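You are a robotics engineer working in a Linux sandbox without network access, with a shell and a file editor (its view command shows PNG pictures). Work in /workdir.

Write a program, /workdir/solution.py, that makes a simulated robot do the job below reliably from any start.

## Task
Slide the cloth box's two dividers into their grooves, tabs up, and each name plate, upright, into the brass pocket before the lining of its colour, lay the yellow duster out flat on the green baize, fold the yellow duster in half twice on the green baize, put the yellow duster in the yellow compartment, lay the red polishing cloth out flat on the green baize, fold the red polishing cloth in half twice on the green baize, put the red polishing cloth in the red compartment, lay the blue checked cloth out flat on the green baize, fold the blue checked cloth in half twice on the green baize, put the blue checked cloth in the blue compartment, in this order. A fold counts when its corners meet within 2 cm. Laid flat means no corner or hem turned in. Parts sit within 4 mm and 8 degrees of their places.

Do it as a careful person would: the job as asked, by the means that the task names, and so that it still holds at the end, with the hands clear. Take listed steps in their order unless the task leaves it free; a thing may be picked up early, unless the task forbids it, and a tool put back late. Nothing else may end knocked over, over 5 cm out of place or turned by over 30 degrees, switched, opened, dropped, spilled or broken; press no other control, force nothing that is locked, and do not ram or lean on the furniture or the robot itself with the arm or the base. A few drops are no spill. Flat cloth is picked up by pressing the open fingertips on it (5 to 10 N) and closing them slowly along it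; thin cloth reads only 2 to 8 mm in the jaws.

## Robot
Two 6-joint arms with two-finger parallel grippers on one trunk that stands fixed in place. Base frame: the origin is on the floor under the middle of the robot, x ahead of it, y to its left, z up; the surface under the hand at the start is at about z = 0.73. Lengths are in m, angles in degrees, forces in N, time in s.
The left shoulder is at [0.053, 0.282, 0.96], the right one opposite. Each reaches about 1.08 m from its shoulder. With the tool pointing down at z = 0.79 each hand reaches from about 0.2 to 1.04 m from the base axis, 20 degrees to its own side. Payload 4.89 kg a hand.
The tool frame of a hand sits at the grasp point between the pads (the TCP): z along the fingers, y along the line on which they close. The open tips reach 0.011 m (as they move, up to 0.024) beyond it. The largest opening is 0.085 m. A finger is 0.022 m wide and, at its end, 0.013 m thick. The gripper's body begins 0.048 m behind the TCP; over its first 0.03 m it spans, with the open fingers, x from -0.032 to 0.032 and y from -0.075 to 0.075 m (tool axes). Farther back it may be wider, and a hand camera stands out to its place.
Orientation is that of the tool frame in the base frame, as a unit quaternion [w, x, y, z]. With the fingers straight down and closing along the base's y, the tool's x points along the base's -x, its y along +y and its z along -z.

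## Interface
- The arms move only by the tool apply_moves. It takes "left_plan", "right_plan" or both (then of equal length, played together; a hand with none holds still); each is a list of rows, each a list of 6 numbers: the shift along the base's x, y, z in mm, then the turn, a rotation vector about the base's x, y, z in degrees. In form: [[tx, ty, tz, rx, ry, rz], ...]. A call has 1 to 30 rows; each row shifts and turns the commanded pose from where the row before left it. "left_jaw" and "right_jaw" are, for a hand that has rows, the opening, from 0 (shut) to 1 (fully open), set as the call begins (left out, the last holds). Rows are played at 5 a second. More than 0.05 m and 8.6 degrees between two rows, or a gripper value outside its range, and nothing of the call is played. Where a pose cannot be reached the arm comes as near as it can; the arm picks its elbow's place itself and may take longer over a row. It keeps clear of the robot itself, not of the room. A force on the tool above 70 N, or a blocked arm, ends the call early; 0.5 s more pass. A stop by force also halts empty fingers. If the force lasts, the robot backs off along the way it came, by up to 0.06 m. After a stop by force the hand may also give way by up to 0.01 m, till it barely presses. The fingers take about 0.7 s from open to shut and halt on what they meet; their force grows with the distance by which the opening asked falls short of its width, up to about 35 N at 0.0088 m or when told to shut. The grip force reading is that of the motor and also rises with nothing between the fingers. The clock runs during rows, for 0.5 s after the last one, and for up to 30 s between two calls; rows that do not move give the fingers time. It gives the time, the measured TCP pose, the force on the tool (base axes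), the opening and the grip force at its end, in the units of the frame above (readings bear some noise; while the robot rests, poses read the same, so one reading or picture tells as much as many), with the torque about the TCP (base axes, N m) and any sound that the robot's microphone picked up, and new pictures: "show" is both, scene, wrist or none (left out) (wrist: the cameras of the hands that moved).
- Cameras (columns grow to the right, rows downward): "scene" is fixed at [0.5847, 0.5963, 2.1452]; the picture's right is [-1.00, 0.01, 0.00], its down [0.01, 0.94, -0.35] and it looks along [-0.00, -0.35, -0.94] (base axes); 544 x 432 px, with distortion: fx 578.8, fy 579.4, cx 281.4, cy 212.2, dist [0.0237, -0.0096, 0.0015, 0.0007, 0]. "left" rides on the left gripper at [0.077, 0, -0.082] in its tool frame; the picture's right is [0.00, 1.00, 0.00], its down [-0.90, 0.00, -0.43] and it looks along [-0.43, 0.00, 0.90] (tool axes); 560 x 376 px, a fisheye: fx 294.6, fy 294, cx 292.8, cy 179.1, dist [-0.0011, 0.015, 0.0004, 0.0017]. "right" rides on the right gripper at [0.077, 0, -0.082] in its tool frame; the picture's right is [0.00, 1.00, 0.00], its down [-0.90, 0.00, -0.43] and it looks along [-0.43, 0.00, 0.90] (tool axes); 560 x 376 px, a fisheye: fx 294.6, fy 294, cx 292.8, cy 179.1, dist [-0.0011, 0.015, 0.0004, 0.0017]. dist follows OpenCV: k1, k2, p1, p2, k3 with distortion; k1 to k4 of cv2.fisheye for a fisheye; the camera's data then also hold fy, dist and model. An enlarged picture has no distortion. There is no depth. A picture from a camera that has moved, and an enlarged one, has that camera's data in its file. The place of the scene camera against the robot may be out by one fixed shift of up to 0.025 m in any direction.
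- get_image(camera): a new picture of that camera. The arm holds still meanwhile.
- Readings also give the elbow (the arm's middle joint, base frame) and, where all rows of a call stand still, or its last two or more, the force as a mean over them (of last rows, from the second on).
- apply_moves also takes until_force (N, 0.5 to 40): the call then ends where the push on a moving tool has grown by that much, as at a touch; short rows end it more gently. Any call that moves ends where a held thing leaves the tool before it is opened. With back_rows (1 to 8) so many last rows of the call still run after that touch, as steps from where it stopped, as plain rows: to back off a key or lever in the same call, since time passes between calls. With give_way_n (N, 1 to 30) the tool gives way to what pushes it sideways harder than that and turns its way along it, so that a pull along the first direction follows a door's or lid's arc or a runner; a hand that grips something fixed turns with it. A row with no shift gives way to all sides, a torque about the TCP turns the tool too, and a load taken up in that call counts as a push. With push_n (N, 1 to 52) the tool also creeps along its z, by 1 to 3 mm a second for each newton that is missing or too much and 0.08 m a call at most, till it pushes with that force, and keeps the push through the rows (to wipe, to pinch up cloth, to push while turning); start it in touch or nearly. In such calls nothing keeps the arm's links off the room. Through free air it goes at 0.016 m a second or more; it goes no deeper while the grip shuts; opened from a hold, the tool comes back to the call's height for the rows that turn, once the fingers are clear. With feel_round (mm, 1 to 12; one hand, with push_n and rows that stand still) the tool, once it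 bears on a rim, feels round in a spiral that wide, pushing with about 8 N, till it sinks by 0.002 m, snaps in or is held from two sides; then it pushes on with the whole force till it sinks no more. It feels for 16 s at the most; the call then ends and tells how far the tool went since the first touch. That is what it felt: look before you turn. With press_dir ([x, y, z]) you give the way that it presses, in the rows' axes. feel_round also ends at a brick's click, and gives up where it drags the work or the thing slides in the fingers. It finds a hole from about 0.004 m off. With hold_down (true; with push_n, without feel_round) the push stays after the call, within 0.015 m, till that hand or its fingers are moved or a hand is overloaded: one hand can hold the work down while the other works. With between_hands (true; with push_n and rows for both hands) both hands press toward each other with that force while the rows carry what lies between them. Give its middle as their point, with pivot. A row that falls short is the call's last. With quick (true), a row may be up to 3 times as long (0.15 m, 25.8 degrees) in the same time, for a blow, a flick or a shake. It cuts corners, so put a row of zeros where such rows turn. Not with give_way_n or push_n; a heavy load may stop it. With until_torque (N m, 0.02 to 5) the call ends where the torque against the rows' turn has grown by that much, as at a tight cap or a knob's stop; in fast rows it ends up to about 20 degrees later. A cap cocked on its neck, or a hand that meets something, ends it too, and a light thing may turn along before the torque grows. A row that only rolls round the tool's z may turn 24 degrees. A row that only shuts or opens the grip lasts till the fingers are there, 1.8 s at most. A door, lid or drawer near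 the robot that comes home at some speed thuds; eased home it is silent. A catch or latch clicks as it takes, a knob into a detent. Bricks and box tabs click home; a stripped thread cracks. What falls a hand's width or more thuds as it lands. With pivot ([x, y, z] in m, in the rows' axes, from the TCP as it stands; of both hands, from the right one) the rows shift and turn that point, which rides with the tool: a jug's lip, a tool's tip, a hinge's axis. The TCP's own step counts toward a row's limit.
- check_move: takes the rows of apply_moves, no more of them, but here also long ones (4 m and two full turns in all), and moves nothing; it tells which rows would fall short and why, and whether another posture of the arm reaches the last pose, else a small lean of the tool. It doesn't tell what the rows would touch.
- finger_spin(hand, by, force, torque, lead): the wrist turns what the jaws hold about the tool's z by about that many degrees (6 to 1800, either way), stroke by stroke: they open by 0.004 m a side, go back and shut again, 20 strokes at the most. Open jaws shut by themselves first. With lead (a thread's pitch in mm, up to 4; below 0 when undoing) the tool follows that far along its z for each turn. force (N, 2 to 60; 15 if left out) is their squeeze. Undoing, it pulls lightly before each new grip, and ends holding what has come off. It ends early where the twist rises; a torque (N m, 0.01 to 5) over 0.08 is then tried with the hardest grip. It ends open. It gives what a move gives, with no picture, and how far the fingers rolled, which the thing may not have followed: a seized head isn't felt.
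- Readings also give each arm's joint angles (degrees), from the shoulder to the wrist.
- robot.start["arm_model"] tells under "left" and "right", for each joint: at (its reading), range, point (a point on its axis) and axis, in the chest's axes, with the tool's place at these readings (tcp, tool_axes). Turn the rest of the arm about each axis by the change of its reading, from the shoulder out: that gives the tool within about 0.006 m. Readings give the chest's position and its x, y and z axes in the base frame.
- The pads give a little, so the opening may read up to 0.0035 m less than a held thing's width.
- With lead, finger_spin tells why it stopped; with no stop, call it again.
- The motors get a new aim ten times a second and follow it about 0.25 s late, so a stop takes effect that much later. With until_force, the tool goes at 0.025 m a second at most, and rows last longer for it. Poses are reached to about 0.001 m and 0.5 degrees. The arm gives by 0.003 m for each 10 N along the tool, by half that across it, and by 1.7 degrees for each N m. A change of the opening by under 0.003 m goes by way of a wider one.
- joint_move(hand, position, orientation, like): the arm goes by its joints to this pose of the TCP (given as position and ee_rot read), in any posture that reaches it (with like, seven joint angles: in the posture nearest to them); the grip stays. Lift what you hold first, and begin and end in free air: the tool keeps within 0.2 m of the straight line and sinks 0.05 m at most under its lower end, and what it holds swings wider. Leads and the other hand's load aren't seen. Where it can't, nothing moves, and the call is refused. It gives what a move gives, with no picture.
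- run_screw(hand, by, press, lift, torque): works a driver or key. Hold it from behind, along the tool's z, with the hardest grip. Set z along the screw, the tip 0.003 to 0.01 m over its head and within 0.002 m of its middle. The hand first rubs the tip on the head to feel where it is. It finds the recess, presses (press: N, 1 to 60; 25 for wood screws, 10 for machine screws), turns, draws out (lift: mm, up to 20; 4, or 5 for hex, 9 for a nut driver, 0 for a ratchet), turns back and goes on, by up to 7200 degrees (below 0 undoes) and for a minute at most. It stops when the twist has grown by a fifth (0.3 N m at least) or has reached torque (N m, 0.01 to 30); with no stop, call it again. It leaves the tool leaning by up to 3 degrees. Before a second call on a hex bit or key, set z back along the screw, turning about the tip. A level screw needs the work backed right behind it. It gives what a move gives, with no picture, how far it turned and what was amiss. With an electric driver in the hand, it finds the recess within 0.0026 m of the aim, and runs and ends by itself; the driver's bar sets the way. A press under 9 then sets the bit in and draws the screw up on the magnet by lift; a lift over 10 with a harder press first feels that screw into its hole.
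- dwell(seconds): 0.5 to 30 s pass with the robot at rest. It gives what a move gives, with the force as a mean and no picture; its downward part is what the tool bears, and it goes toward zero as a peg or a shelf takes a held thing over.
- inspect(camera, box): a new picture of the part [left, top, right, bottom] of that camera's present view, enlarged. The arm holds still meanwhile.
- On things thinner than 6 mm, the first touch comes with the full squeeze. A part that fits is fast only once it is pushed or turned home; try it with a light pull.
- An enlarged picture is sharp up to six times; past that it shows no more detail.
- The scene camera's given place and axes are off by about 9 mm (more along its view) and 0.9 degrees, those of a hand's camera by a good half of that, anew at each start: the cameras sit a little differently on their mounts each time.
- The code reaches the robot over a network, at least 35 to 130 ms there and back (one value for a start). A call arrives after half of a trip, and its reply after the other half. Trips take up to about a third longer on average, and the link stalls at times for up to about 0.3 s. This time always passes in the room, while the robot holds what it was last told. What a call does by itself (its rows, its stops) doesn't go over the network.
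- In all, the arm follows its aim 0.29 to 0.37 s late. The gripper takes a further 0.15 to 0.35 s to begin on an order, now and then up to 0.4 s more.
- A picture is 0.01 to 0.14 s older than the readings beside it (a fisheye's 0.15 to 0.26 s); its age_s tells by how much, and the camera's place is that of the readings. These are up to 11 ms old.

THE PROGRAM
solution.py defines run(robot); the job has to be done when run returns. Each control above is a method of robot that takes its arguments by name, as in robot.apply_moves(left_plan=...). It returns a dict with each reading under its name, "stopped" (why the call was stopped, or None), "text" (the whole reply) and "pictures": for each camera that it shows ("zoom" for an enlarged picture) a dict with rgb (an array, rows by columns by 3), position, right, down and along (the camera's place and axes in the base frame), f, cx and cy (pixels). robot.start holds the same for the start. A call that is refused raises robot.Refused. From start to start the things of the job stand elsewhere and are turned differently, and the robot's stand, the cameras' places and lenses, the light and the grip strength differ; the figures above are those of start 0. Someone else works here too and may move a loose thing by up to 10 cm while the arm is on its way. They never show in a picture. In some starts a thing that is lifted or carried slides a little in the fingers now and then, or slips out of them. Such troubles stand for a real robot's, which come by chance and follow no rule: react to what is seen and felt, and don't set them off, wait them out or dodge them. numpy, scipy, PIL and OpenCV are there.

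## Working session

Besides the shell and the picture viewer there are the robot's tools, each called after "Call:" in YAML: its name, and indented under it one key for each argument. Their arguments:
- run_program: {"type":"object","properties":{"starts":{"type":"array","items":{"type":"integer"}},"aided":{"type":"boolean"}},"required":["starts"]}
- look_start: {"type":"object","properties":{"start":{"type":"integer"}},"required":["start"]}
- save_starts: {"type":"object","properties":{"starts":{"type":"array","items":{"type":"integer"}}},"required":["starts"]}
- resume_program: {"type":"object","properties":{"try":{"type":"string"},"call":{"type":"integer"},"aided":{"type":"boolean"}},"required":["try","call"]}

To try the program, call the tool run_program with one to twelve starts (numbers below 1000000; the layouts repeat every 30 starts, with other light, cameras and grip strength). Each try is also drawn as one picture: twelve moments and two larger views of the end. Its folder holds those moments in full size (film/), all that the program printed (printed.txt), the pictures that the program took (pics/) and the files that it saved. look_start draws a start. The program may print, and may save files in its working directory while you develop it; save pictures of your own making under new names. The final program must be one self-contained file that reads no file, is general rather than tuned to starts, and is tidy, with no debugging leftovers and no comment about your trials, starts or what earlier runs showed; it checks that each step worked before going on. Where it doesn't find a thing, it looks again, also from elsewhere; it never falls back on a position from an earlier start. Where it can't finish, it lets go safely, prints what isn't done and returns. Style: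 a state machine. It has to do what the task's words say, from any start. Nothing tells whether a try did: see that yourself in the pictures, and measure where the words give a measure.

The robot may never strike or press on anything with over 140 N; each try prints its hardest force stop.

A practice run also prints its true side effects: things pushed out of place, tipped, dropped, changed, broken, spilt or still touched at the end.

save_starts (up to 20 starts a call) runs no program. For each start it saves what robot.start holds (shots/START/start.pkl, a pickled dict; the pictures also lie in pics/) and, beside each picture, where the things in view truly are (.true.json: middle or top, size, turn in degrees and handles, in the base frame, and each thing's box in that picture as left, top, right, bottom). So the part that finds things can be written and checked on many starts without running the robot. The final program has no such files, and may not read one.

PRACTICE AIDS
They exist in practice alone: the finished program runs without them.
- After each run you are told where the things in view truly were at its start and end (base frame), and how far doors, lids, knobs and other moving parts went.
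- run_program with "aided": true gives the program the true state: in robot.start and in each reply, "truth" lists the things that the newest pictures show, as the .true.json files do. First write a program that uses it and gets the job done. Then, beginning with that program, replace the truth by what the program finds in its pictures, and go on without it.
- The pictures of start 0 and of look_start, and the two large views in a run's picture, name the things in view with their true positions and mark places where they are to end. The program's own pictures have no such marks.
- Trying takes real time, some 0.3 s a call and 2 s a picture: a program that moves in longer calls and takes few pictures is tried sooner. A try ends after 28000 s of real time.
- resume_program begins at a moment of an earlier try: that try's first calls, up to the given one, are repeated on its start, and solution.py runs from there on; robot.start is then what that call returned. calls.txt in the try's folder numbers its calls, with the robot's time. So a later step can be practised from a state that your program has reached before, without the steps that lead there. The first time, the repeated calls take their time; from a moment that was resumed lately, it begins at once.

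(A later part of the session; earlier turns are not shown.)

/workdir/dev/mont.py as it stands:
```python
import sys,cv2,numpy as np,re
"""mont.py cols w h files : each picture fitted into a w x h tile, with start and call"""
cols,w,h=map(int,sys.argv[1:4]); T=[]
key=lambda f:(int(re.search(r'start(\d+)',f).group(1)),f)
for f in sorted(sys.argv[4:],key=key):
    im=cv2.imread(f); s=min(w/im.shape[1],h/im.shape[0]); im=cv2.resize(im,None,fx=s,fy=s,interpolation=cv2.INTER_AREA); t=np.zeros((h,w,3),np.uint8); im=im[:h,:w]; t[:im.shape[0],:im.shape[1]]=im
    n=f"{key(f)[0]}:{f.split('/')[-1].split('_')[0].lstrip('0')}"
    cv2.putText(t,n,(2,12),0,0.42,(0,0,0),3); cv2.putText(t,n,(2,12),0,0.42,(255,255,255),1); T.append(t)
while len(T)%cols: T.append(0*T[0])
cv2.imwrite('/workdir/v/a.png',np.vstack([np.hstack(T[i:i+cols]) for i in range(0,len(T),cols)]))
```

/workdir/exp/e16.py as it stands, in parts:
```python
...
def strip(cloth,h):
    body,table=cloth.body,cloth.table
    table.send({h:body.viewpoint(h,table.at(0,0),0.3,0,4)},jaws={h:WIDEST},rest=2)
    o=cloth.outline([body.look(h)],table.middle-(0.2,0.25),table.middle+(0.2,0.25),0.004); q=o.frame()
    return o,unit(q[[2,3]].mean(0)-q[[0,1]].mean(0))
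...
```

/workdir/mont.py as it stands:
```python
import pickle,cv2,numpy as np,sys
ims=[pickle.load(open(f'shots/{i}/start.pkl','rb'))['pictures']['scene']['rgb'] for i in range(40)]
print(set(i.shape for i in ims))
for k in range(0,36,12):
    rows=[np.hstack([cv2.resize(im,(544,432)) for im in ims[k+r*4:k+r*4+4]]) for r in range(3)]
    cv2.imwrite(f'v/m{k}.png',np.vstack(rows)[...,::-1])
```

Call:
run_program:
  starts: [0,9,27,3,12,17,26,2,4,11,65,74]
  aided: true

```text
start 0: the program ran to its end; ended at 687 s after 505 calls; force stops 0; side effects: none; picture: runs/032_start0/film.png
truly, at the start (base frame, m): cloth box middle [0.885, -0.061, 0.755], turned -91.0 degrees; divider middle [0.816, -0.378, 0.768], turned -88.0 degrees; divider middle [0.818, -0.422, 0.768], turned -88.0 degrees; red name plate middle [0.58, -0.386, 0.766], turned -109.0 degrees; yellow name plate middle [0.625, -0.402, 0.766], turned -109.0 degrees; blue name plate middle [0.535, -0.37, 0.766], turned -109.0 degrees; yellow duster middle [0.57, 0.346, 0.747]; green baize top [0.618, 0.04, 0.73], turned -90.0 degrees; yellow compartment top [0.892, -0.061, 0.736], turned -91.0 degrees; red polishing cloth middle [0.835, 0.399, 0.746]; red compartment top [0.897, 0.115, 0.736], turned -91.0 degrees; blue checked cloth middle [0.592, -0.246, 0.744]; blue compartment top [0.888, -0.237, 0.736], turned -91.0 degrees; plate block middle [0.58, -0.386, 0.74], turned -109.0 degrees; slotted block middle [0.817, -0.4, 0.74], turned -88.0 degrees
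truly, at the end (base frame, m): cloth box middle [0.885, -0.061, 0.755], turned -91.0 degrees; divider middle [0.816, -0.378, 0.768], turned -88.0 degrees; divider middle [0.818, -0.422, 0.768], turned -88.0 degrees; red name plate middle [0.58, -0.386, 0.766], turned -109.0 degrees; yellow name plate middle [0.625, -0.402, 0.766], turned -109.0 degrees; blue name plate middle [0.535, -0.37, 0.766], turned -109.0 degrees; yellow duster middle [0.692, 0.03, 0.735]; green baize top [0.618, 0.04, 0.73], turned -90.0 degrees; yellow compartment top [0.892, -0.061, 0.736], turned -91.0 degrees; red polishing cloth middle [0.835, 0.399, 0.746]; red compartment top [0.897, 0.115, 0.736], turned -91.0 degrees; blue checked cloth middle [0.592, -0.246, 0.744]; blue compartment top [0.888, -0.237, 0.736], turned -91.0 degrees; plate block middle [0.58, -0.386, 0.74], turned -109.0 degrees
SPREAD: the cloth was not caught by both hands
FOLD_TWICE: not all layers of the cloth's edge were caught
FOLD_TWICE: not all layers of the cloth's edge were caught
FOLD_TWICE: not all layers of the cloth's edge were caught
FOLD_TWICE: not all layers of the cloth's edge were caught
FOLD_TWICE: not all layers of the cloth's edge were caught
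FOLD_TWICE: not all layers of the cloth's edge were caught

start 9: the program ran to its end; ended at 684 s after 506 calls; force stops 0; side effects: none; picture: runs/032_start9/film.png
truly, at the start (base frame, m): cloth box middle [0.844, -0.056, 0.755], turned -90.0 degrees; divider middle [0.742, -0.369, 0.768], turned -92.0 degrees; divider middle [0.74, -0.412, 0.768], turned -92.0 degrees; red name plate middle [0.495, -0.38, 0.766], turned -99.0 degrees; yellow name plate middle [0.542, -0.387, 0.766], turned -99.0 degrees; blue name plate middle [0.447, -0.372, 0.766], turned -99.0 degrees; yellow duster middle [0.547, 0.398, 0.745]; green baize top [0.567, 0.04, 0.73], turned -90.0 degrees; yellow compartment top [0.851, -0.056, 0.736], turned -90.0 degrees; red polishing cloth middle [0.809, 0.426, 0.747]; red compartment top [0.85, 0.12, 0.736], turned -90.0 degrees; blue checked cloth middle [0.559, -0.237, 0.747]; blue compartment top [0.851, -0.232, 0.736], turned -90.0 degrees; plate block middle [0.495, -0.38, 0.74], turned -99.0 degrees; slotted block middle [0.741, -0.39, 0.74], turned -92.0 degrees
truly, at the end (base frame, m): cloth box middle [0.844, -0.056, 0.755], turned -90.0 degrees; divider middle [0.742, -0.369, 0.768], turned -92.0 degrees; divider middle [0.74, -0.412, 0.768], turned -92.0 degrees; red name plate middle [0.495, -0.38, 0.766], turned -99.0 degrees; yellow name plate middle [0.542, -0.387, 0.766], turned -99.0 degrees; blue name plate middle [0.447, -0.372, 0.766], turned -99.0 degrees; yellow duster middle [0.574, 0.03, 0.732]; green baize top [0.567, 0.04, 0.73], turned -90.0 degrees; yellow compartment top [0.851, -0.056, 0.736], turned -90.0 degrees; red polishing cloth middle [0.809, 0.426, 0.747];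 red compartment top [0.85, 0.12, 0.736], turned -90.0 degrees; blue checked cloth middle [0.559, -0.237, 0.747]; blue compartment top [0.851, -0.232, 0.736], turned -90.0 degrees; slotted block middle [0.741, -0.39, 0.74], turned -92.0 degrees; plate block middle [0.495, -0.38, 0.74], turned -99.0 degrees
FOLD_TWICE: not all layers of the cloth's edge were caught
FOLD_TWICE: not all layers of the cloth's edge were caught

start 27: the program ran to its end; ended at 683 s after 496 calls; force stops 0; side effects: none; picture: runs/032_start27/film.png
truly, at the start (base frame, m): cloth box middle [0.883, -0.072, 0.755], turned -88.0 degrees; divider middle [0.838, -0.425, 0.768], turned -83.0 degrees; divider middle [0.843, -0.469, 0.768], turned -83.0 degrees; red name plate middle [0.636, -0.42, 0.766], turned -55.0 degrees; yellow name plate middle [0.675, -0.393, 0.766], turned -55.0 degrees; blue name plate middle [0.597, -0.448, 0.766], turned -55.0 degrees; yellow duster middle [0.552, 0.397, 0.745]; green baize top [0.618, -0.01, 0.73], turned -90.0 degrees; yellow compartment top [0.89, -0.072, 0.736], turned -88.0 degrees; red polishing cloth middle [0.836, 0.317, 0.747]; red compartment top [0.882, 0.104, 0.736], turned -88.0 degrees; blue checked cloth middle [0.634, -0.297, 0.748]; blue compartment top [0.897, -0.248, 0.736], turned -88.0 degrees; plate block middle [0.636, -0.42, 0.74], turned -55.0 degrees; slotted block middle [0.84, -0.447, 0.74], turned -83.0 degrees
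truly, at the end (base frame, m): cloth box middle [0.883, -0.072, 0.755], turned -88.0 degrees; divider middle [0.838, -0.425, 0.768], turned -83.0 degrees; divider middle [0.843, -0.469, 0.768], turned -83.0 degrees; red name plate middle [0.636, -0.42, 0.766], turned -55.0 degrees; yellow name plate middle [0.675, -0.393, 0.766], turned -55.0 degrees; blue name plate middle [0.597, -0.448, 0.766], turned -55.0 degrees; yellow duster middle [0.692, -0.008, 0.735]; green baize top [0.618, -0.01, 0.73], turned -90.0 degrees; yellow compartment top [0.89, -0.072, 0.736], turned -88.0 degrees; red polishing cloth middle [0.836, 0.317, 0.747]; red compartment top [0.882, 0.104, 0.736], turned -88.0 degrees; blue checked cloth middle [0.634, -0.297, 0.748]; blue compartment top [0.897, -0.248, 0.736], turned -88.0 degrees; plate block middle [0.636, -0.42, 0.74], turned -55.0 degrees; slotted block middle [0.84, -0.447, 0.74], turned -83.0 degrees
FOLD_TWICE: not all layers of the cloth's edge were caught
FOLD_TWICE: not all layers of the cloth's edge were caught
FOLD_TWICE: not all layers of the cloth's edge were caught
FOLD_TWICE: not all layers of the cloth's edge were caught
FOLD_TWICE: not all layers of the cloth's edge were caught
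FOLD_TWICE: not all layers of the cloth's edge were caught

start 3: the program ran to its end; ended at 682 s after 497 calls; force stops 0; side effects: none; picture: runs/032_start3/film.png
truly, at the start (base frame, m): cloth box middle [0.737, 0.276, 0.755], turned -90.0 degrees; divider middle [0.615, -0.05, 0.768], turned -96.0 degrees; divider middle [0.611, -0.094, 0.768], turned -96.0 degrees; red name plate middle [0.41, -0.113, 0.766], turned -92.0 degrees; yellow name plate middle [0.458, -0.114, 0.766], turned -92.0 degrees; blue name plate middle [0.362, -0.111, 0.766], turned -92.0 degrees; yellow duster middle [0.438, 0.699, 0.744]; green baize top [0.467, 0.34, 0.73], turned -90.0 degrees; yellow compartment top [0.744, 0.276, 0.736], turned -90.0 degrees; red polishing cloth middle [0.695, 0.666, 0.749]; red compartment top [0.745, 0.452, 0.736], turned -90.0 degrees; blue checked cloth middle [0.478, 0.039, 0.749]; blue compartment top [0.744, 0.1, 0.736], turned -90.0 degrees; slotted block middle [0.613, -0.072, 0.74], turned -96.0 degrees; plate block middle [0.41, -0.113, 0.74], turned -92.0 degrees
truly, at the end (base frame, m): cloth box middle [0.737, 0.276, 0.755], turned -90.0 degrees; divider middle [0.615, -0.05, 0.768], turned -96.0 degrees; divider middle [0.611, -0.094, 0.768], turned -96.0 degrees; red name plate middle [0.41, -0.113, 0.766], turned -92.0 degrees; yellow name plate middle [0.458, -0.114, 0.766], turned -92.0 degrees; blue name plate middle [0.362, -0.111, 0.766], turned -92.0 degrees; yellow duster middle [0.438, 0.699, 0.744]; green baize top [0.467, 0.34, 0.73], turned -90.0 degrees; yellow compartment top [0.744, 0.276, 0.736], turned -90.0 degrees; red polishing cloth middle [0.765, 0.453, 0.746]; red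 compartment top [0.745, 0.452, 0.736], turned -90.0 degrees; blue checked cloth middle [0.505, 0.351, 0.738]; blue compartment top [0.744, 0.1, 0.736], turned -90.0 degrees; slotted block middle [0.613, -0.072, 0.74], turned -96.0 degrees; plate block middle [0.41, -0.113, 0.74], turned -92.0 degrees
truly, parts that move: door lever turns from 0 (shut) to 40 (open) degrees: -0 at the start, -0 to -0 on the way, -0 at the end
FOLD_TWICE: not all layers of the cloth's edge were caught
FOLD_TWICE: not all layers of the cloth's edge were caught
FOLD_TWICE: not all layers of the cloth's edge were caught

start 12: the program ran to its end; ended at 705 s after 524 calls; force stops 0; side effects: none; picture: runs/032_start12/film.png
truly, at the start (base frame, m): cloth box middle [0.775, -0.135, 0.755], turned -91.0 degrees; divider middle [0.733, -0.467, 0.768], turned -100.0 degrees; divider middle [0.725, -0.511, 0.768], turned -100.0 degrees; red name plate middle [0.494, -0.454, 0.766], turned -122.0 degrees; yellow name plate middle [0.534, -0.479, 0.766], turned -122.0 degrees; blue name plate middle [0.453, -0.428, 0.766], turned -122.0 degrees; yellow duster middle [0.494, 0.265, 0.745]; green baize top [0.518, -0.06, 0.73], turned -90.0 degrees; yellow compartment top [0.782, -0.135, 0.736], turned -91.0 degrees; red polishing cloth middle [0.787, 0.284, 0.745]; red compartment top [0.785, 0.041, 0.736], turned -91.0 degrees; blue checked cloth middle [0.522, -0.349, 0.745]; blue compartment top [0.778, -0.311, 0.736], turned -91.0 degrees; plate block middle [0.494, -0.454, 0.74], turned -122.0 degrees; slotted block middle [0.729, -0.489, 0.74], turned -100.0 degrees
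truly, at the end (base frame, m): cloth box middle [0.775, -0.135, 0.755], turned -91.0 degrees; divider middle [0.733, -0.467, 0.768], turned -100.0 degrees; divider middle [0.725, -0.511, 0.768], turned -100.0 degrees; red name plate middle [0.494, -0.454, 0.766], turned -122.0 degrees; yellow name plate middle [0.534, -0.479, 0.766], turned -122.0 degrees; blue name plate middle [0.453, -0.428, 0.766], turned -122.0 degrees; yellow duster middle [0.494, 0.265, 0.745]; green baize top [0.518, -0.06, 0.73], turned -90.0 degrees; yellow compartment top [0.782, -0.135, 0.736], turned -91.0 degrees; red polishing cloth middle [0.572, -0.073, 0.74]; red compartment top [0.785, 0.041, 0.736], turned -91.0 degrees; blue checked cloth middle [0.522, -0.349, 0.745]; blue compartment top [0.778, -0.311, 0.736], turned -91.0 degrees; plate block middle [0.494, -0.454, 0.74], turned -122.0 degrees; slotted block middle [0.729, -0.489, 0.74], turned -100.0 degrees
truly, parts that move: door lever turns from 0 (shut) to 40 (open) degrees: -0 at the start, -0 to -0 on the way, -0 at the end
FOLD_TWICE: not all layers of the cloth's edge were caught
FOLD_TWICE: not all layers of the cloth's edge were caught
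FOLD_TWICE: not all layers of the cloth's edge were caught

start 17: the program ran to its end; ended at 682 s after 478 calls; force stops 0; side effects: none; picture: runs/032_start17/film.png
truly, at the start (base frame, m): cloth box middle [0.893, -0.195, 0.755], turned -90.0 degrees; divider middle [0.764, -0.514, 0.768], turned -90.0 degrees; divider middle [0.764, -0.558, 0.768], turned -90.0 degrees; red name plate middle [0.567, -0.511, 0.766], turned -97.0 degrees; yellow name plate middle [0.615, -0.516, 0.766], turned -97.0 degrees; blue name plate middle [0.52, -0.505, 0.766], turned -97.0 degrees; yellow duster middle [0.563, 0.276, 0.746]; green baize top [0.618, -0.11, 0.73], turned -90.0 degrees; yellow compartment top [0.899, -0.195, 0.736], turned -90.0 degrees; red polishing cloth middle [0.852, 0.211, 0.747]; red compartment top [0.899, -0.019, 0.736], turned -90.0 degrees; blue checked cloth middle [0.612, -0.402, 0.745]; blue compartment top [0.899, -0.371, 0.736], turned -90.0 degrees; plate block middle [0.567, -0.511, 0.74], turned -97.0 degrees; slotted block middle [0.764, -0.536, 0.74], turned -90.0 degrees
truly, at the end (base frame, m): cloth box middle [0.893, -0.195, 0.755], turned -90.0 degrees; divider middle [0.764, -0.514, 0.768], turned -90.0 degrees; divider middle [0.764, -0.558, 0.768], turned -90.0 degrees; red name plate middle [0.567, -0.511, 0.766], turned -97.0 degrees; yellow name plate middle [0.615, -0.516, 0.766], turned -97.0 degrees; blue name plate middle [0.52, -0.505, 0.766], turned -97.0 degrees; yellow duster middle [0.563, 0.276, 0.746]; green baize top [0.618, -0.11, 0.73], turned -90.0 degrees; yellow compartment top [0.899, -0.195, 0.736], turned -90.0 degrees; red polishing cloth middle [0.693, -0.111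, 0.735]; red compartment top [0.899, -0.019, 0.736], turned -90.0 degrees; blue checked cloth middle [0.612, -0.402, 0.745]; blue compartment top [0.899, -0.371, 0.736], turned -90.0 degrees
truly, parts that move: door lever turns from 0 (shut) to 40 (open) degrees: -0 at the start, -0 to -0 on the way, -0 at the end
FOLD_TWICE: not all layers of the cloth's edge were caught
SPREAD: the red polishing cloth is not on the baize
FOLD_TWICE: not all layers of the cloth's edge were caught
FOLD_TWICE: not all layers of the cloth's edge were caught

start 26: the program ran to its end; ended at 697 s after 472 calls; force stops 0; side effects: none; picture: runs/032_start26/film.png
truly, at the start (base frame, m): cloth box middle [0.828, -0.334, 0.755], turned -93.0 degrees; divider middle [0.751, -0.679, 0.768], turned -93.0 degrees; divider middle [0.748, -0.723, 0.768], turned -93.0 degrees; red name plate middle [0.523, -0.661, 0.766], turned -62.0 degrees; yellow name plate middle [0.566, -0.639, 0.766], turned -62.0 degrees; blue name plate middle [0.481, -0.683, 0.766], turned -62.0 degrees; yellow duster middle [0.501, 0.082, 0.745]; green baize top [0.568, -0.26, 0.73], turned -90.0 degrees; yellow compartment top [0.835, -0.334, 0.736], turned -93.0 degrees; red polishing cloth middle [0.797, 0.087, 0.744]; red compartment top [0.844, -0.159, 0.736], turned -93.0 degrees; blue checked cloth middle [0.578, -0.532, 0.748]; blue compartment top [0.826, -0.51, 0.736], turned -93.0 degrees; plate block middle [0.523, -0.661, 0.74], turned -62.0 degrees; slotted block middle [0.75, -0.701, 0.74], turned -93.0 degrees
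truly, at the end (base frame, m): cloth box middle [0.834, -0.336, 0.755], turned -92.0 degrees; divider middle [0.751, -0.679, 0.768], turned -93.0 degrees; divider middle [0.748, -0.723, 0.768], turned -93.0 degrees; red name plate middle [0.523, -0.661, 0.766], turned -62.0 degrees; yellow name plate middle [0.566, -0.639, 0.766], turned -62.0 degrees; blue name plate middle [0.481, -0.683, 0.766], turned -62.0 degrees; yellow duster middle [0.501, 0.082, 0.745]; green baize top [0.568, -0.26, 0.73], turned -90.0 degrees; yellow compartment top [0.841, -0.336, 0.736], turned -92.0 degrees; red polishing cloth middle [0.653, -0.365, 0.738]; red compartment top [0.846, -0.16, 0.736], turned -92.0 degrees; blue checked cloth middle [0.578, -0.532, 0.748]; blue compartment top [0.835, -0.512, 0.736], turned -92.0 degrees; plate block middle [0.523, -0.661, 0.74], turned -62.0 degrees; slotted block middle [0.75, -0.701, 0.74], turned -93.0 degrees
truly, parts that move: door lever turns from 0 (shut) to 40 (open) degrees: -0 at the start, -0 to -0 on the way, -0 at the end
SPREAD: the cloth was not caught by both hands
FOLD_TWICE: not all layers of the cloth's edge were caught

start 2: the program ran to its end; ended at 692 s after 494 calls; force stops 0; side effects: none; picture: runs/032_start2/film.png
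truly, at the start (base frame, m): cloth box middle [0.83, -0.139, 0.755], turned -88.0 degrees; divider middle [0.765, -0.483, 0.768], turned -87.0 degrees; divider middle [0.767, -0.527, 0.768], turned -87.0 degrees; red name plate middle [0.522, -0.473, 0.766], turned -104.0 degrees; yellow name plate middle [0.568, -0.485, 0.766], turned -104.0 degrees; blue name plate middle [0.475, -0.462, 0.766], turned -104.0 degrees; yellow duster middle [0.49, 0.344, 0.746]; green baize top [0.568, -0.06, 0.73], turned -90.0 degrees; yellow compartment top [0.837, -0.139, 0.736], turned -88.0 degrees; red polishing cloth middle [0.8, 0.322, 0.746]; red compartment top [0.83, 0.037, 0.736], turned -88.0 degrees; blue checked cloth middle [0.563, -0.331, 0.746]; blue compartment top [0.845, -0.315, 0.736], turned -88.0 degrees; plate block middle [0.522, -0.473, 0.74], turned -104.0 degrees; slotted block middle [0.766, -0.505, 0.74], turned -87.0 degrees
truly, at the end (base frame, m): cloth box middle [0.834, -0.14, 0.755], turned -88.0 degrees; divider middle [0.765, -0.483, 0.768], turned -87.0 degrees; divider middle [0.767, -0.527, 0.768], turned -87.0 degrees; red name plate middle [0.522, -0.473, 0.766], turned -104.0 degrees; yellow name plate middle [0.568, -0.485, 0.766], turned -104.0 degrees; blue name plate middle [0.475, -0.462, 0.766], turned -104.0 degrees; yellow duster middle [0.49, 0.344, 0.746]; green baize top [0.568, -0.06, 0.73], turned -90.0 degrees; yellow compartment top [0.841, -0.14, 0.736], turned -88.0 degrees; red polishing cloth middle [0.8, 0.322, 0.746]; red compartment top [0.834, 0.036, 0.736], turned -88.0 degrees; blue checked cloth middle [0.575, -0.057, 0.732]; blue compartment top [0.848, -0.316, 0.736], turned -88.0 degrees
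FOLD_TWICE: not all layers of the cloth's edge were caught

start 4: the program ran to its end; ended at 682 s after 516 calls; force stops 0; side effects: none; picture: runs/032_start4/film.png
truly, at the start (base frame, m): cloth box middle [0.788, 0.026, 0.755], turned -91.0 degrees; divider middle [0.673, -0.308, 0.768], turned -101.0 degrees; divider middle [0.664, -0.351, 0.768], turned -101.0 degrees; red name plate middle [0.452, -0.309, 0.766], turned -79.0 degrees; yellow name plate middle [0.499, -0.3, 0.766], turned -79.0 degrees; blue name plate middle [0.405, -0.318, 0.766], turned -79.0 degrees; yellow duster middle [0.457, 0.5, 0.747]; green baize top [0.517, 0.09, 0.73], turned -90.0 degrees; yellow compartment top [0.794, 0.026, 0.736], turned -91.0 degrees; red polishing cloth middle [0.738, 0.412, 0.746]; red compartment top [0.796, 0.202, 0.736], turned -91.0 degrees; blue checked cloth middle [0.511, -0.19, 0.748]; blue compartment top [0.792, -0.15, 0.736], turned -91.0 degrees; slotted block middle [0.668, -0.33, 0.74], turned -101.0 degrees; plate block middle [0.452, -0.309, 0.74], turned -79.0 degrees
truly, at the end (base frame, m): cloth box middle [0.788, 0.026, 0.755], turned -91.0 degrees; divider middle [0.673, -0.308, 0.768], turned -101.0 degrees; divider middle [0.664, -0.351, 0.768], turned -101.0 degrees; red name plate middle [0.452, -0.309, 0.766], turned -79.0 degrees; yellow name plate middle [0.499, -0.3, 0.766], turned -79.0 degrees; blue name plate middle [0.405, -0.318, 0.766], turned -79.0 degrees; yellow duster middle [0.457, 0.5, 0.747]; green baize top [0.517, 0.09, 0.73], turned -90.0 degrees; yellow compartment top [0.794, 0.026, 0.736], turned -91.0 degrees; red polishing cloth middle [0.738, 0.412, 0.746];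 red compartment top [0.796, 0.202, 0.736], turned -91.0 degrees; blue checked cloth middle [0.795, -0.154, 0.745]; blue compartment top [0.792, -0.15, 0.736], turned -91.0 degrees; slotted block middle [0.668, -0.33, 0.74], turned -101.0 degrees; plate block middle [0.452, -0.309, 0.74], turned -79.0 degrees
FOLD_TWICE: not all layers of the cloth's edge were caught
FOLD_TWICE: not all layers of the cloth's edge were caught
FOLD_TWICE: not all layers of the cloth's edge were caught
FOLD_TWICE: not all layers of the cloth's edge were caught
FOLD_TWICE: not all layers of the cloth's edge were caught
FOLD_TWICE: not all layers of the cloth's edge were caught

start 11: the program ran to its end; ended at 682 s after 518 calls; force stops 0; side effects: none; picture: runs/032_start11/film.png
truly, at the start (base frame, m): cloth box middle [0.727, -0.144, 0.755], turned -89.0 degrees; divider middle [0.623, -0.469, 0.768], turned -87.0 degrees; divider middle [0.626, -0.513, 0.768], turned -87.0 degrees; red name plate middle [0.403, -0.461, 0.766], turned -73.0 degrees; yellow name plate middle [0.449, -0.447, 0.766], turned -73.0 degrees; blue name plate middle [0.357, -0.474, 0.766], turned -73.0 degrees; yellow duster middle [0.433, 0.346, 0.744]; green baize top [0.467, -0.06, 0.73], turned -90.0 degrees; yellow compartment top [0.734, -0.144, 0.736], turned -89.0 degrees; red polishing cloth middle [0.692, 0.239, 0.745]; red compartment top [0.73, 0.032, 0.736], turned -89.0 degrees; blue checked cloth middle [0.454, -0.337, 0.747]; blue compartment top [0.737, -0.32, 0.736], turned -89.0 degrees; slotted block middle [0.625, -0.491, 0.74], turned -87.0 degrees; plate block middle [0.403, -0.461, 0.74], turned -73.0 degrees
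truly, at the end (base frame, m): cloth box middle [0.727, -0.144, 0.755], turned -89.0 degrees; divider middle [0.623, -0.469, 0.768], turned -87.0 degrees; divider middle [0.626, -0.513, 0.768], turned -87.0 degrees; red name plate middle [0.403, -0.461, 0.766], turned -73.0 degrees; yellow name plate middle [0.449, -0.447, 0.766], turned -73.0 degrees; blue name plate middle [0.357, -0.474, 0.766], turned -73.0 degrees; yellow duster middle [0.433, 0.346, 0.744]; green baize top [0.467, -0.06, 0.73], turned -90.0 degrees; yellow compartment top [0.734, -0.144, 0.736], turned -89.0 degrees; red polishing cloth middle [0.692, 0.239, 0.745]; red compartment top [0.73, 0.032, 0.736], turned -89.0 degrees; blue checked cloth middle [0.463, -0.062, 0.732]; blue compartment top [0.737, -0.32, 0.736], turned -89.0 degrees
truly, parts that move: door lever turns from 0 (shut) to 40 (open) degrees: -0 at the start, -0 to -0 on the way, -0 at the end
FOLD_TWICE: not all layers of the cloth's edge were caught
FOLD_TWICE: not all layers of the cloth's edge were caught
FOLD_TWICE: not all layers of the cloth's edge were caught
FOLD_TWICE: not all layers of the cloth's edge were caught
FOLD_TWICE: not all layers of the cloth's edge were caught
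FOLD_TWICE: not all layers of the cloth's edge were caught

start 65: the program ran to its end; ended at 709 s after 548 calls; force stops 0; side effects: none; picture: runs/032_start65/film.png
truly, at the start (base frame, m): cloth box middle [0.784, -0.007, 0.755], turned -91.0 degrees; divider middle [0.705, -0.34, 0.768], turned -92.0 degrees; divider middle [0.703, -0.384, 0.768], turned -92.0 degrees; red name plate middle [0.499, -0.309, 0.766], turned -89.0 degrees; yellow name plate middle [0.547, -0.308, 0.766], turned -89.0 degrees; blue name plate middle [0.451, -0.31, 0.766], turned -89.0 degrees; yellow duster middle [0.498, 0.48, 0.745]; green baize top [0.518, 0.09, 0.73], turned -90.0 degrees; yellow compartment top [0.791, -0.007, 0.736], turned -91.0 degrees; red polishing cloth middle [0.77, 0.473, 0.746]; red compartment top [0.795, 0.169, 0.736], turned -91.0 degrees; blue checked cloth middle [0.514, -0.196, 0.75]; blue compartment top [0.786, -0.183, 0.736], turned -91.0 degrees; plate block middle [0.499, -0.309, 0.74], turned -89.0 degrees; slotted block middle [0.704, -0.362, 0.74], turned -92.0 degrees
truly, at the end (base frame, m): cloth box middle [0.784, -0.007, 0.755], turned -91.0 degrees; divider middle [0.705, -0.34, 0.768], turned -92.0 degrees; divider middle [0.703, -0.384, 0.768], turned -92.0 degrees; red name plate middle [0.499, -0.309, 0.766], turned -89.0 degrees; yellow name plate middle [0.547, -0.308, 0.766], turned -89.0 degrees; blue name plate middle [0.451, -0.31, 0.766], turned -89.0 degrees; yellow duster middle [0.498, 0.48, 0.745]; green baize top [0.518, 0.09, 0.73], turned -90.0 degrees; yellow compartment top [0.791, -0.007, 0.736], turned -91.0 degrees; red polishing cloth middle [0.77, 0.473, 0.746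]; red compartment top [0.795, 0.169, 0.736], turned -91.0 degrees; blue checked cloth middle [0.798, -0.188, 0.741]; blue compartment top [0.786, -0.183, 0.736], turned -91.0 degrees; slotted block middle [0.704, -0.362, 0.74], turned -92.0 degrees; plate block middle [0.499, -0.309, 0.74], turned -89.0 degrees
FOLD_TWICE: not all layers of the cloth's edge were caught
FOLD_TWICE: not all layers of the cloth's edge were caught
FOLD_TWICE: not all layers of the cloth's edge were caught
FOLD_TWICE: not all layers of the cloth's edge were caught
STOW: not all layers of the cloth's edge were caught

start 74: the program ran to its end; ended at 706 s after 501 calls; force stops 0; side effects: none; picture: runs/032_start74/film.png
truly, at the start (base frame, m): cloth box middle [0.827, -0.247, 0.755], turned -91.0 degrees; divider middle [0.716, -0.577, 0.768], turned -96.0 degrees; divider middle [0.712, -0.62, 0.768], turned -96.0 degrees; red name plate middle [0.503, -0.548, 0.766], turned -76.0 degrees; yellow name plate middle [0.55, -0.536, 0.766], turned -76.0 degrees; blue name plate middle [0.457, -0.56, 0.766], turned -76.0 degrees; yellow duster middle [0.532, 0.234, 0.747]; green baize top [0.568, -0.16, 0.73], turned -90.0 degrees; yellow compartment top [0.833, -0.247, 0.736], turned -91.0 degrees; red polishing cloth middle [0.804, 0.148, 0.745]; red compartment top [0.836, -0.072, 0.736], turned -91.0 degrees; blue checked cloth middle [0.557, -0.436, 0.745]; blue compartment top [0.83, -0.423, 0.736], turned -91.0 degrees; plate block middle [0.503, -0.548, 0.74], turned -76.0 degrees; slotted block middle [0.714, -0.598, 0.74], turned -96.0 degrees
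truly, at the end (base frame, m): cloth box middle [0.827, -0.247, 0.755], turned -91.0 degrees; divider middle [0.716, -0.577, 0.768], turned -96.0 degrees; divider middle [0.712, -0.62, 0.768], turned -96.0 degrees; red name plate middle [0.503, -0.548, 0.766], turned -76.0 degrees; yellow name plate middle [0.55, -0.536, 0.766], turned -76.0 degrees; blue name plate middle [0.457, -0.56, 0.766], turned -76.0 degrees; yellow duster middle [0.532, 0.234, 0.747]; green baize top [0.568, -0.16, 0.73], turned -90.0 degrees; yellow compartment top [0.833, -0.247, 0.736], turned -91.0 degrees; red polishing cloth middle [0.804, 0.148, 0.745]; red compartment top [0.836, -0.072, 0.736], turned -91.0 degrees; blue checked cloth middle [0.63, -0.132, 0.734]; blue compartment top [0.83, -0.423, 0.736], turned -91.0 degrees
FOLD_TWICE: not all layers of the cloth's edge were caught
FOLD_TWICE: not all layers of the cloth's edge were caught
FOLD_TWICE: not all layers of the cloth's edge were caught
FOLD_TWICE: not all layers of the cloth's edge were caught
```

```bash
cd /workdir; cat > dev/bench.py <<'E'
import sys,re,glob
for d in sorted(glob.glob(f'/workdir/runs/{sys.argv[1]}_start*'),key=lambda d:int(d.split('start')[1])):
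    out=[]
    for l in open(d+'/log.txt'):
        t=re.match(r'\[c(\d+) t(\d+)',l)
        if not t: continue
        b=l.split('] ',1)[1].strip(); w=re.sub(r'[\[\]]',' ',b).split()
        if w[0]=='PEEK': out.append(f"{w[1]}{w[2]}({w[4]},{float(w[5]):.2f}{'f' if w[6]=='True' else ''})")
        elif w[0] in('GAP1','GAP2','GAP3'): out.append(f"g{w[0][3]}={float(w[1])*1000:.0f}")
        elif w[0]=='CARRIED': out.append(f"C{float(w[1])*1000:.0f}x{float(w[2])*1000:.0f}")
        elif w[0]=='FLAT': out.append(f'FLAT@{t.group(2)}')
        elif w[0]=='hold': out.append(w[1][0])
        elif w[0]=='ear': out.append('e%.0f'%(max(map(float,w[1:5]))*1000))
        elif w[0]=='TROUBLE' and 'layers' not in b: out.append('T!')
        elif w[0] in('BUG','NOWAY'): out.append(w[0])
    print(d.split('start')[1],' '.join(out))
E
python3 dev/bench.py 032; python3 dev/mont.py 10 200 160 runs/032_start*/dbg/*peek*
```

```text
0 h l h T! s h h h FLAT@263 g1=6 B2(2.6,0.20f) g1=19 g1=10 A2(4.2,0.05f) g1=21 g1=13 B2(3.6,0.14) g1=29 g1=16 g1=12 A2(3.0,0.25) g1=27 g1=14 g1=14 B2(3.3,0.25) g1=75 l h FLAT@594 g1=8 A2(3.2,0.44) g1=16 g1=14 g1=14
2 s l h h h h e29 s e27 s s l s FLAT@434 g1=10 g1=10 B2(2.5,0.41) g1=25 g1=24 g1=24 g1=31 h s h e21 e19
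3 l h FLAT@101 g1=9 g1=4 A2(4.5,0.22f) g1=14 g1=14 B2(3.2,0.40f) g1=19 g1=24 g1=24 g1=12 A2(3.7,0.46f) g1=12 g1=26 g1=23 g1=30 h h e13 h e11 FLAT@490 g1=14 g1=6 B2(3.7,0.02) g2=14 g2=11 B4(4.6,0.00) g3=32 l
4 h h FLAT@108 g1=16 g1=5 B2(3.1,0.05f) g1=17 g1=8 A2(7.8,0.33f) g1=13 g1=15 B2(3.3,0.11) g1=10 g1=8 A2(6.4,0.40) g1=8 B2(3.3,0.35) g1=31 g1=29 g1=10 A2(7.2,0.60) g1=40 g1=42 g1=24 g1=29 l h h FLAT@536 g1=11 g1=4 B2(3.5,0.00) g2=10 g2=17 g2=14 B4(2.4,0.01) g3=12
9 s l FLAT@100 g1=42 g1=24 g1=20 g1=42 h h h e13 e13 FLAT@322 g1=5 A2(4.5,0.01f) g1=17 g1=14 B2(3.2,0.28f) g1=26 g1=24 g1=17 g1=19 h h e14 e12 e11 h h e14
11 l h FLAT@113 g1=14 g1=6 A2(3.4,0.06f) g1=10 g1=9 B2(3.5,0.28f) g1=29 g1=18 g1=13 A2(3.3,0.01f) g1=25 g1=21 g1=13 B2(2.9,0.48f) g1=13 g1=14 A2(2.5,0.60) g1=22 g1=18 g1=13 B2(3.5,0.57) g1=55 h h e12 h h e10 s e14
12 s h e14 e14 FLAT@160 g1=12 g1=4 B2(6.8,0.00f) g1=5 A2(3.5,0.11f) g1=7 B2(3.4,0.38) g1=14 g1=13 A2(4.9,0.00) g2=15 g2=10 A4(7.2,0.12) C136x140 B4(5.6,0.17) C137x141 A4(5.8,0.26) C134x141 B4(5.4,0.09) C141x150 l s s h FLAT@578 g1=38 g1=22 h h s
17 l h h FLAT@145 g1=6 A2(3.3,0.10f) g1=19 g1=19 g1=42 g1=160 T! h l h h h h h h h FLAT@572 g1=12 g1=9 B2(3.6,0.29) g1=5 A2(3.7,0.15)
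26 s s l l s T! s l l s s h h FLAT@361 g1=29 g1=29 g1=29 g1=29 h l h e15 e10 FLAT@588 g1=7 B2(3.2,0.34) g1=14 g1=9 A2(3.5,0.04)
27 s l h h h h h h FLAT@290 g1=6 A2(3.9,0.30f) g1=67 l h FLAT@413 g1=7 B2(4.7,0.00f) g1=4 A2(3.5,0.47) g1=32 g1=16 g1=14 B2(8.4,0.35) g1=14 g1=14 A2(9.8,0.33) g1=29 g1=20 g1=20 g1=12 B2(3.4,0.40)
65 l h h FLAT@131 g1=16 g1=9 A2(2.3,0.10f) g1=7 B2(3.2,0.24f) g1=25 g1=12 A2(3.2,0.11f) g1=10 g1=9 B2(3.2,0.09f) g1=33 g1=44 g1=36 g1=32 l h h h FLAT@465 g1=17 g1=11 A2(3.3,0.08) g2=22 g2=9 B4(4.0,0.04) C146x152 A4(2.2,0.00) C129x138 A4(4.2,0.10) g2=13 g2=13 A4(3.3,0.05) g3=32
74 l h FLAT@107 g1=8 B2(1.9,0.12f) g1=18 g1=12 A2(2.6,0.17f) g1=17 g1=14 g1=13 B2(2.6,0.03) g2=13 g2=8 A4(5.5,0.00) C142x167 s s s s h h h h FLAT@586 g1=14 g1=10 A2(2.7,0.41) g1=11 g1=13 B2(2.1,0.28)
```

View /workdir/v/a.png

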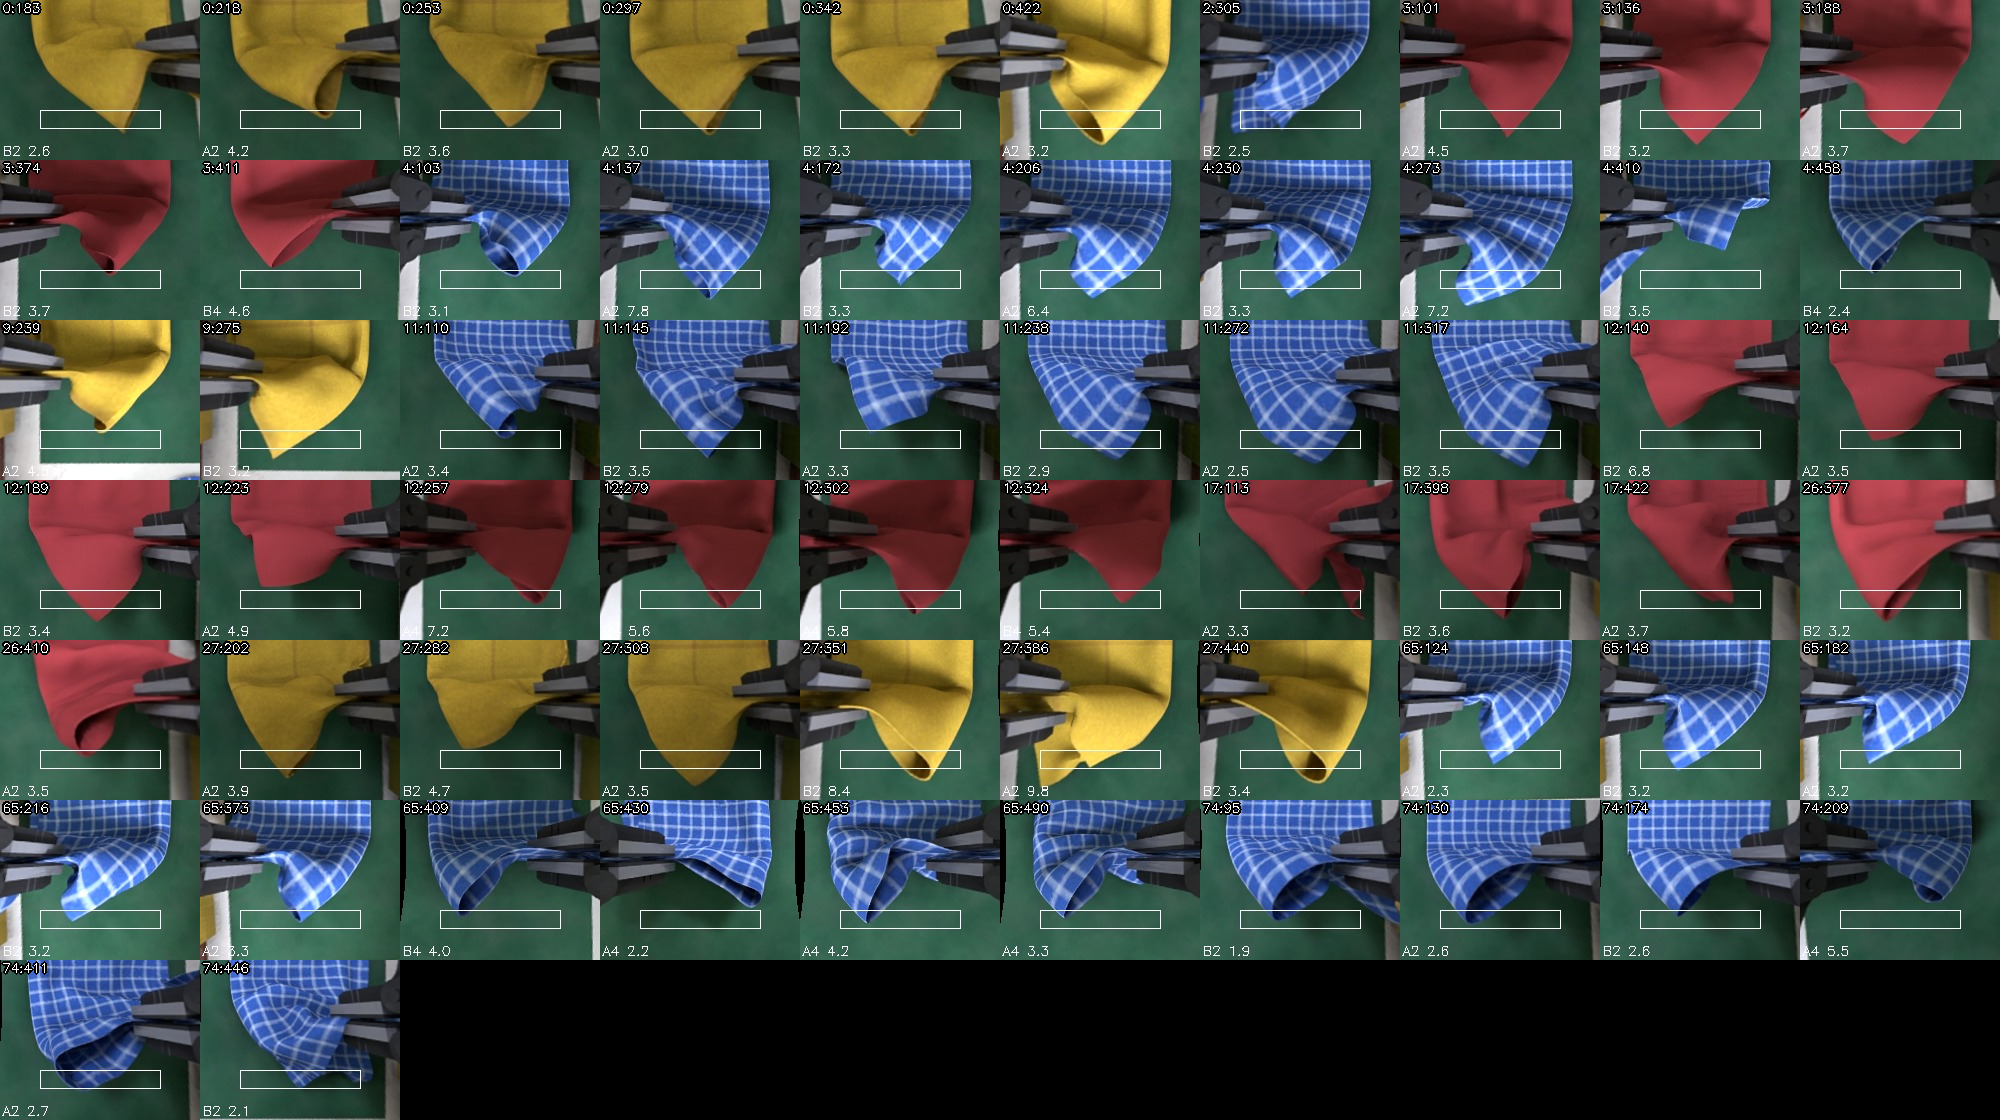

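```bash
cd /workdir; python3 dev/mont.py 5 380 380 runs/032_start{3,4,65,74}/dbg/*{carried,boxed}* $(for s in 3 4 65 74; do ls runs/032_start$s/dbg/*packet* | tail -1; done) runs/032_start{3,4,65}/dbg/*stowed*
```

```text
[ WARN:0@0.020] global loadsave.cpp:275 findDecoder imread_('runs/032_start3/dbg/*carried*'): can't open/read file: check file path/integrity
Traceback (most recent call last):
  File "/workdir/dev/mont.py", line 6, in <module>
    im=cv2.imread(f); s=min(w/im.shape[1],h/im.shape[0]); im=cv2.resize(im,None,fx=s,fy=s,interpolation=cv2.INTER_AREA); t=np.zeros((h,w,3),np.uint8); im=im[:h,:w]; t[:im.shape[0],:im.shape[1]]=im
                              ^^^^^^^^
AttributeError: 'NoneType' object has no attribute 'shape'
```

View /workdir/v/a.png

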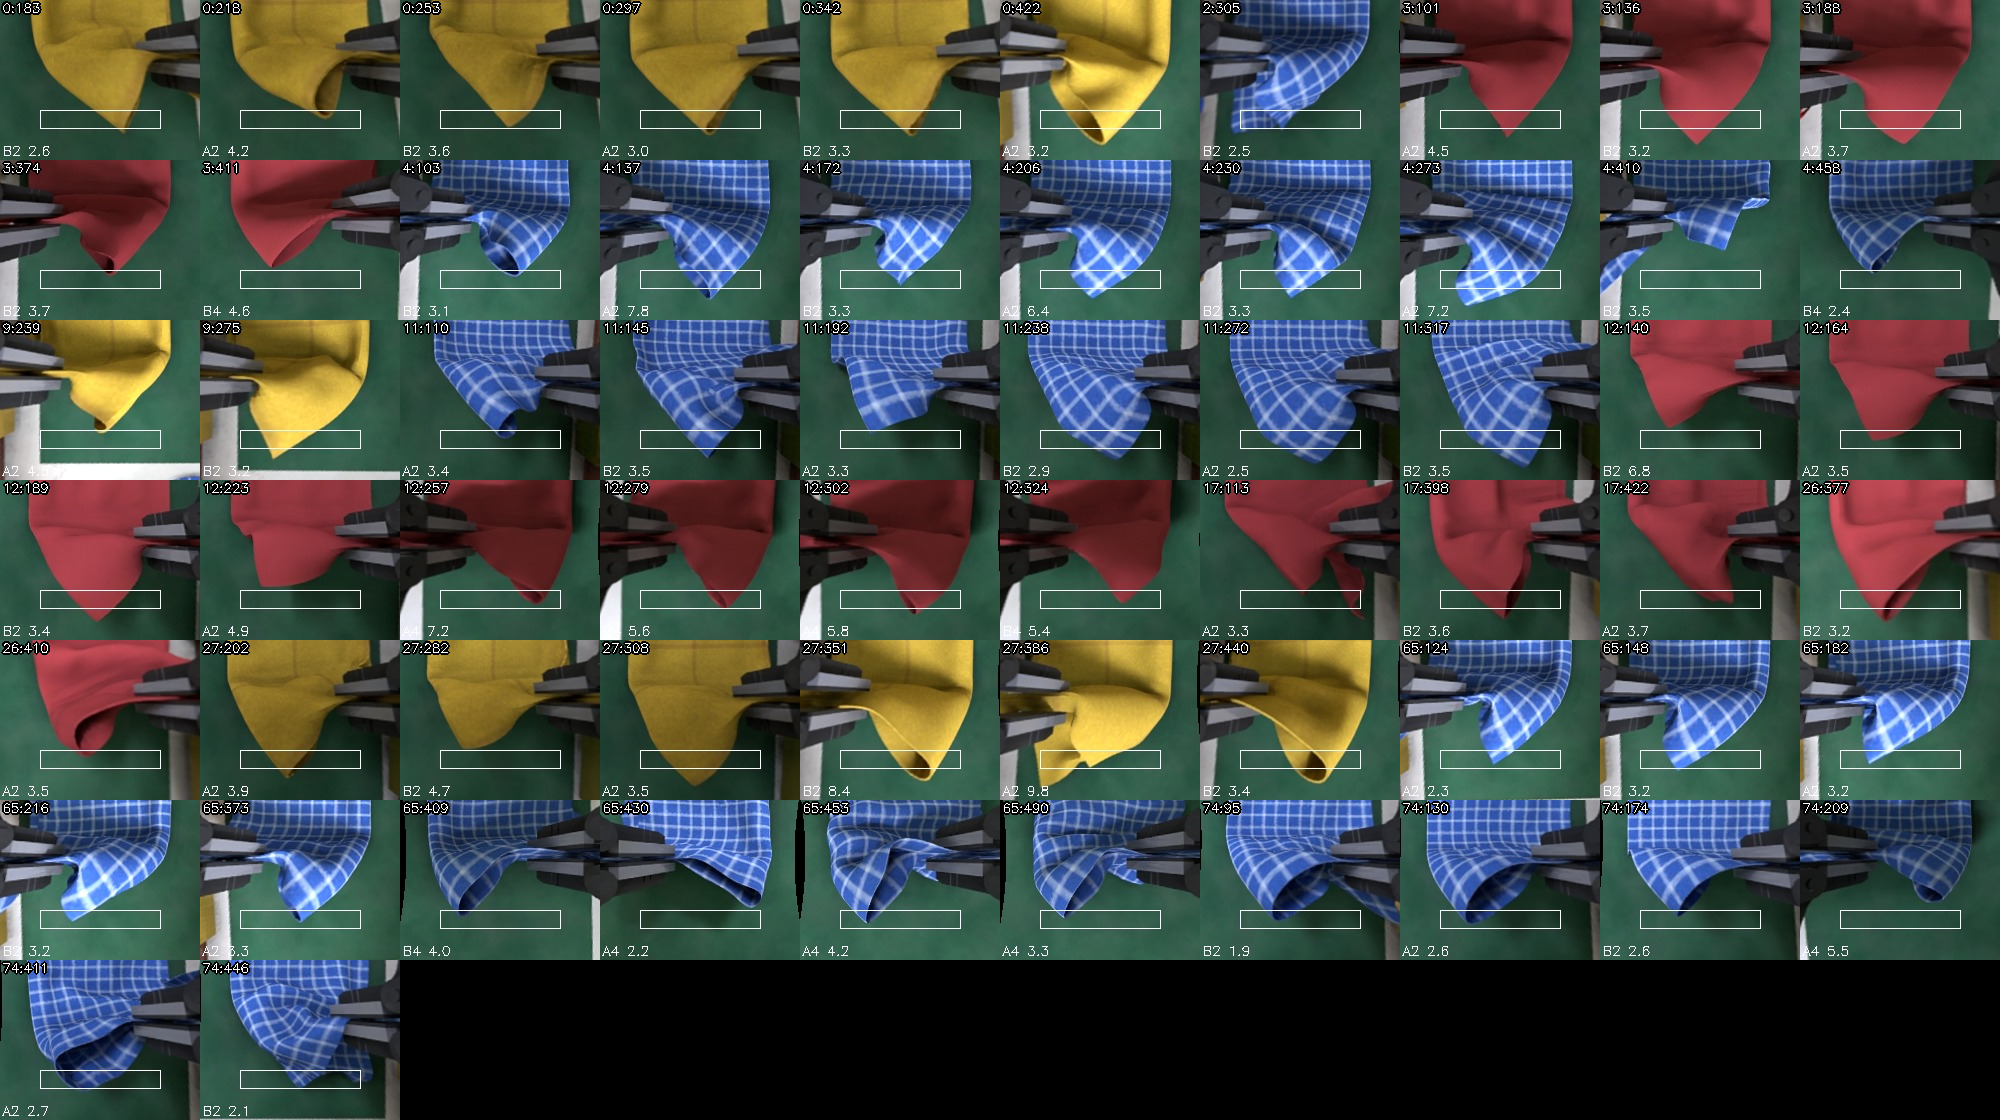

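```bash
cd /workdir; python3 dev/mont.py 5 300 300 $(ls runs/032_start{3,4,65,74}/dbg/*{carried,boxed}* 2>/dev/null) $(for s in 3 4 65 74; do ls runs/032_start$s/dbg/*packet* | tail -1; done) && echo ok
```

```text
ok
```

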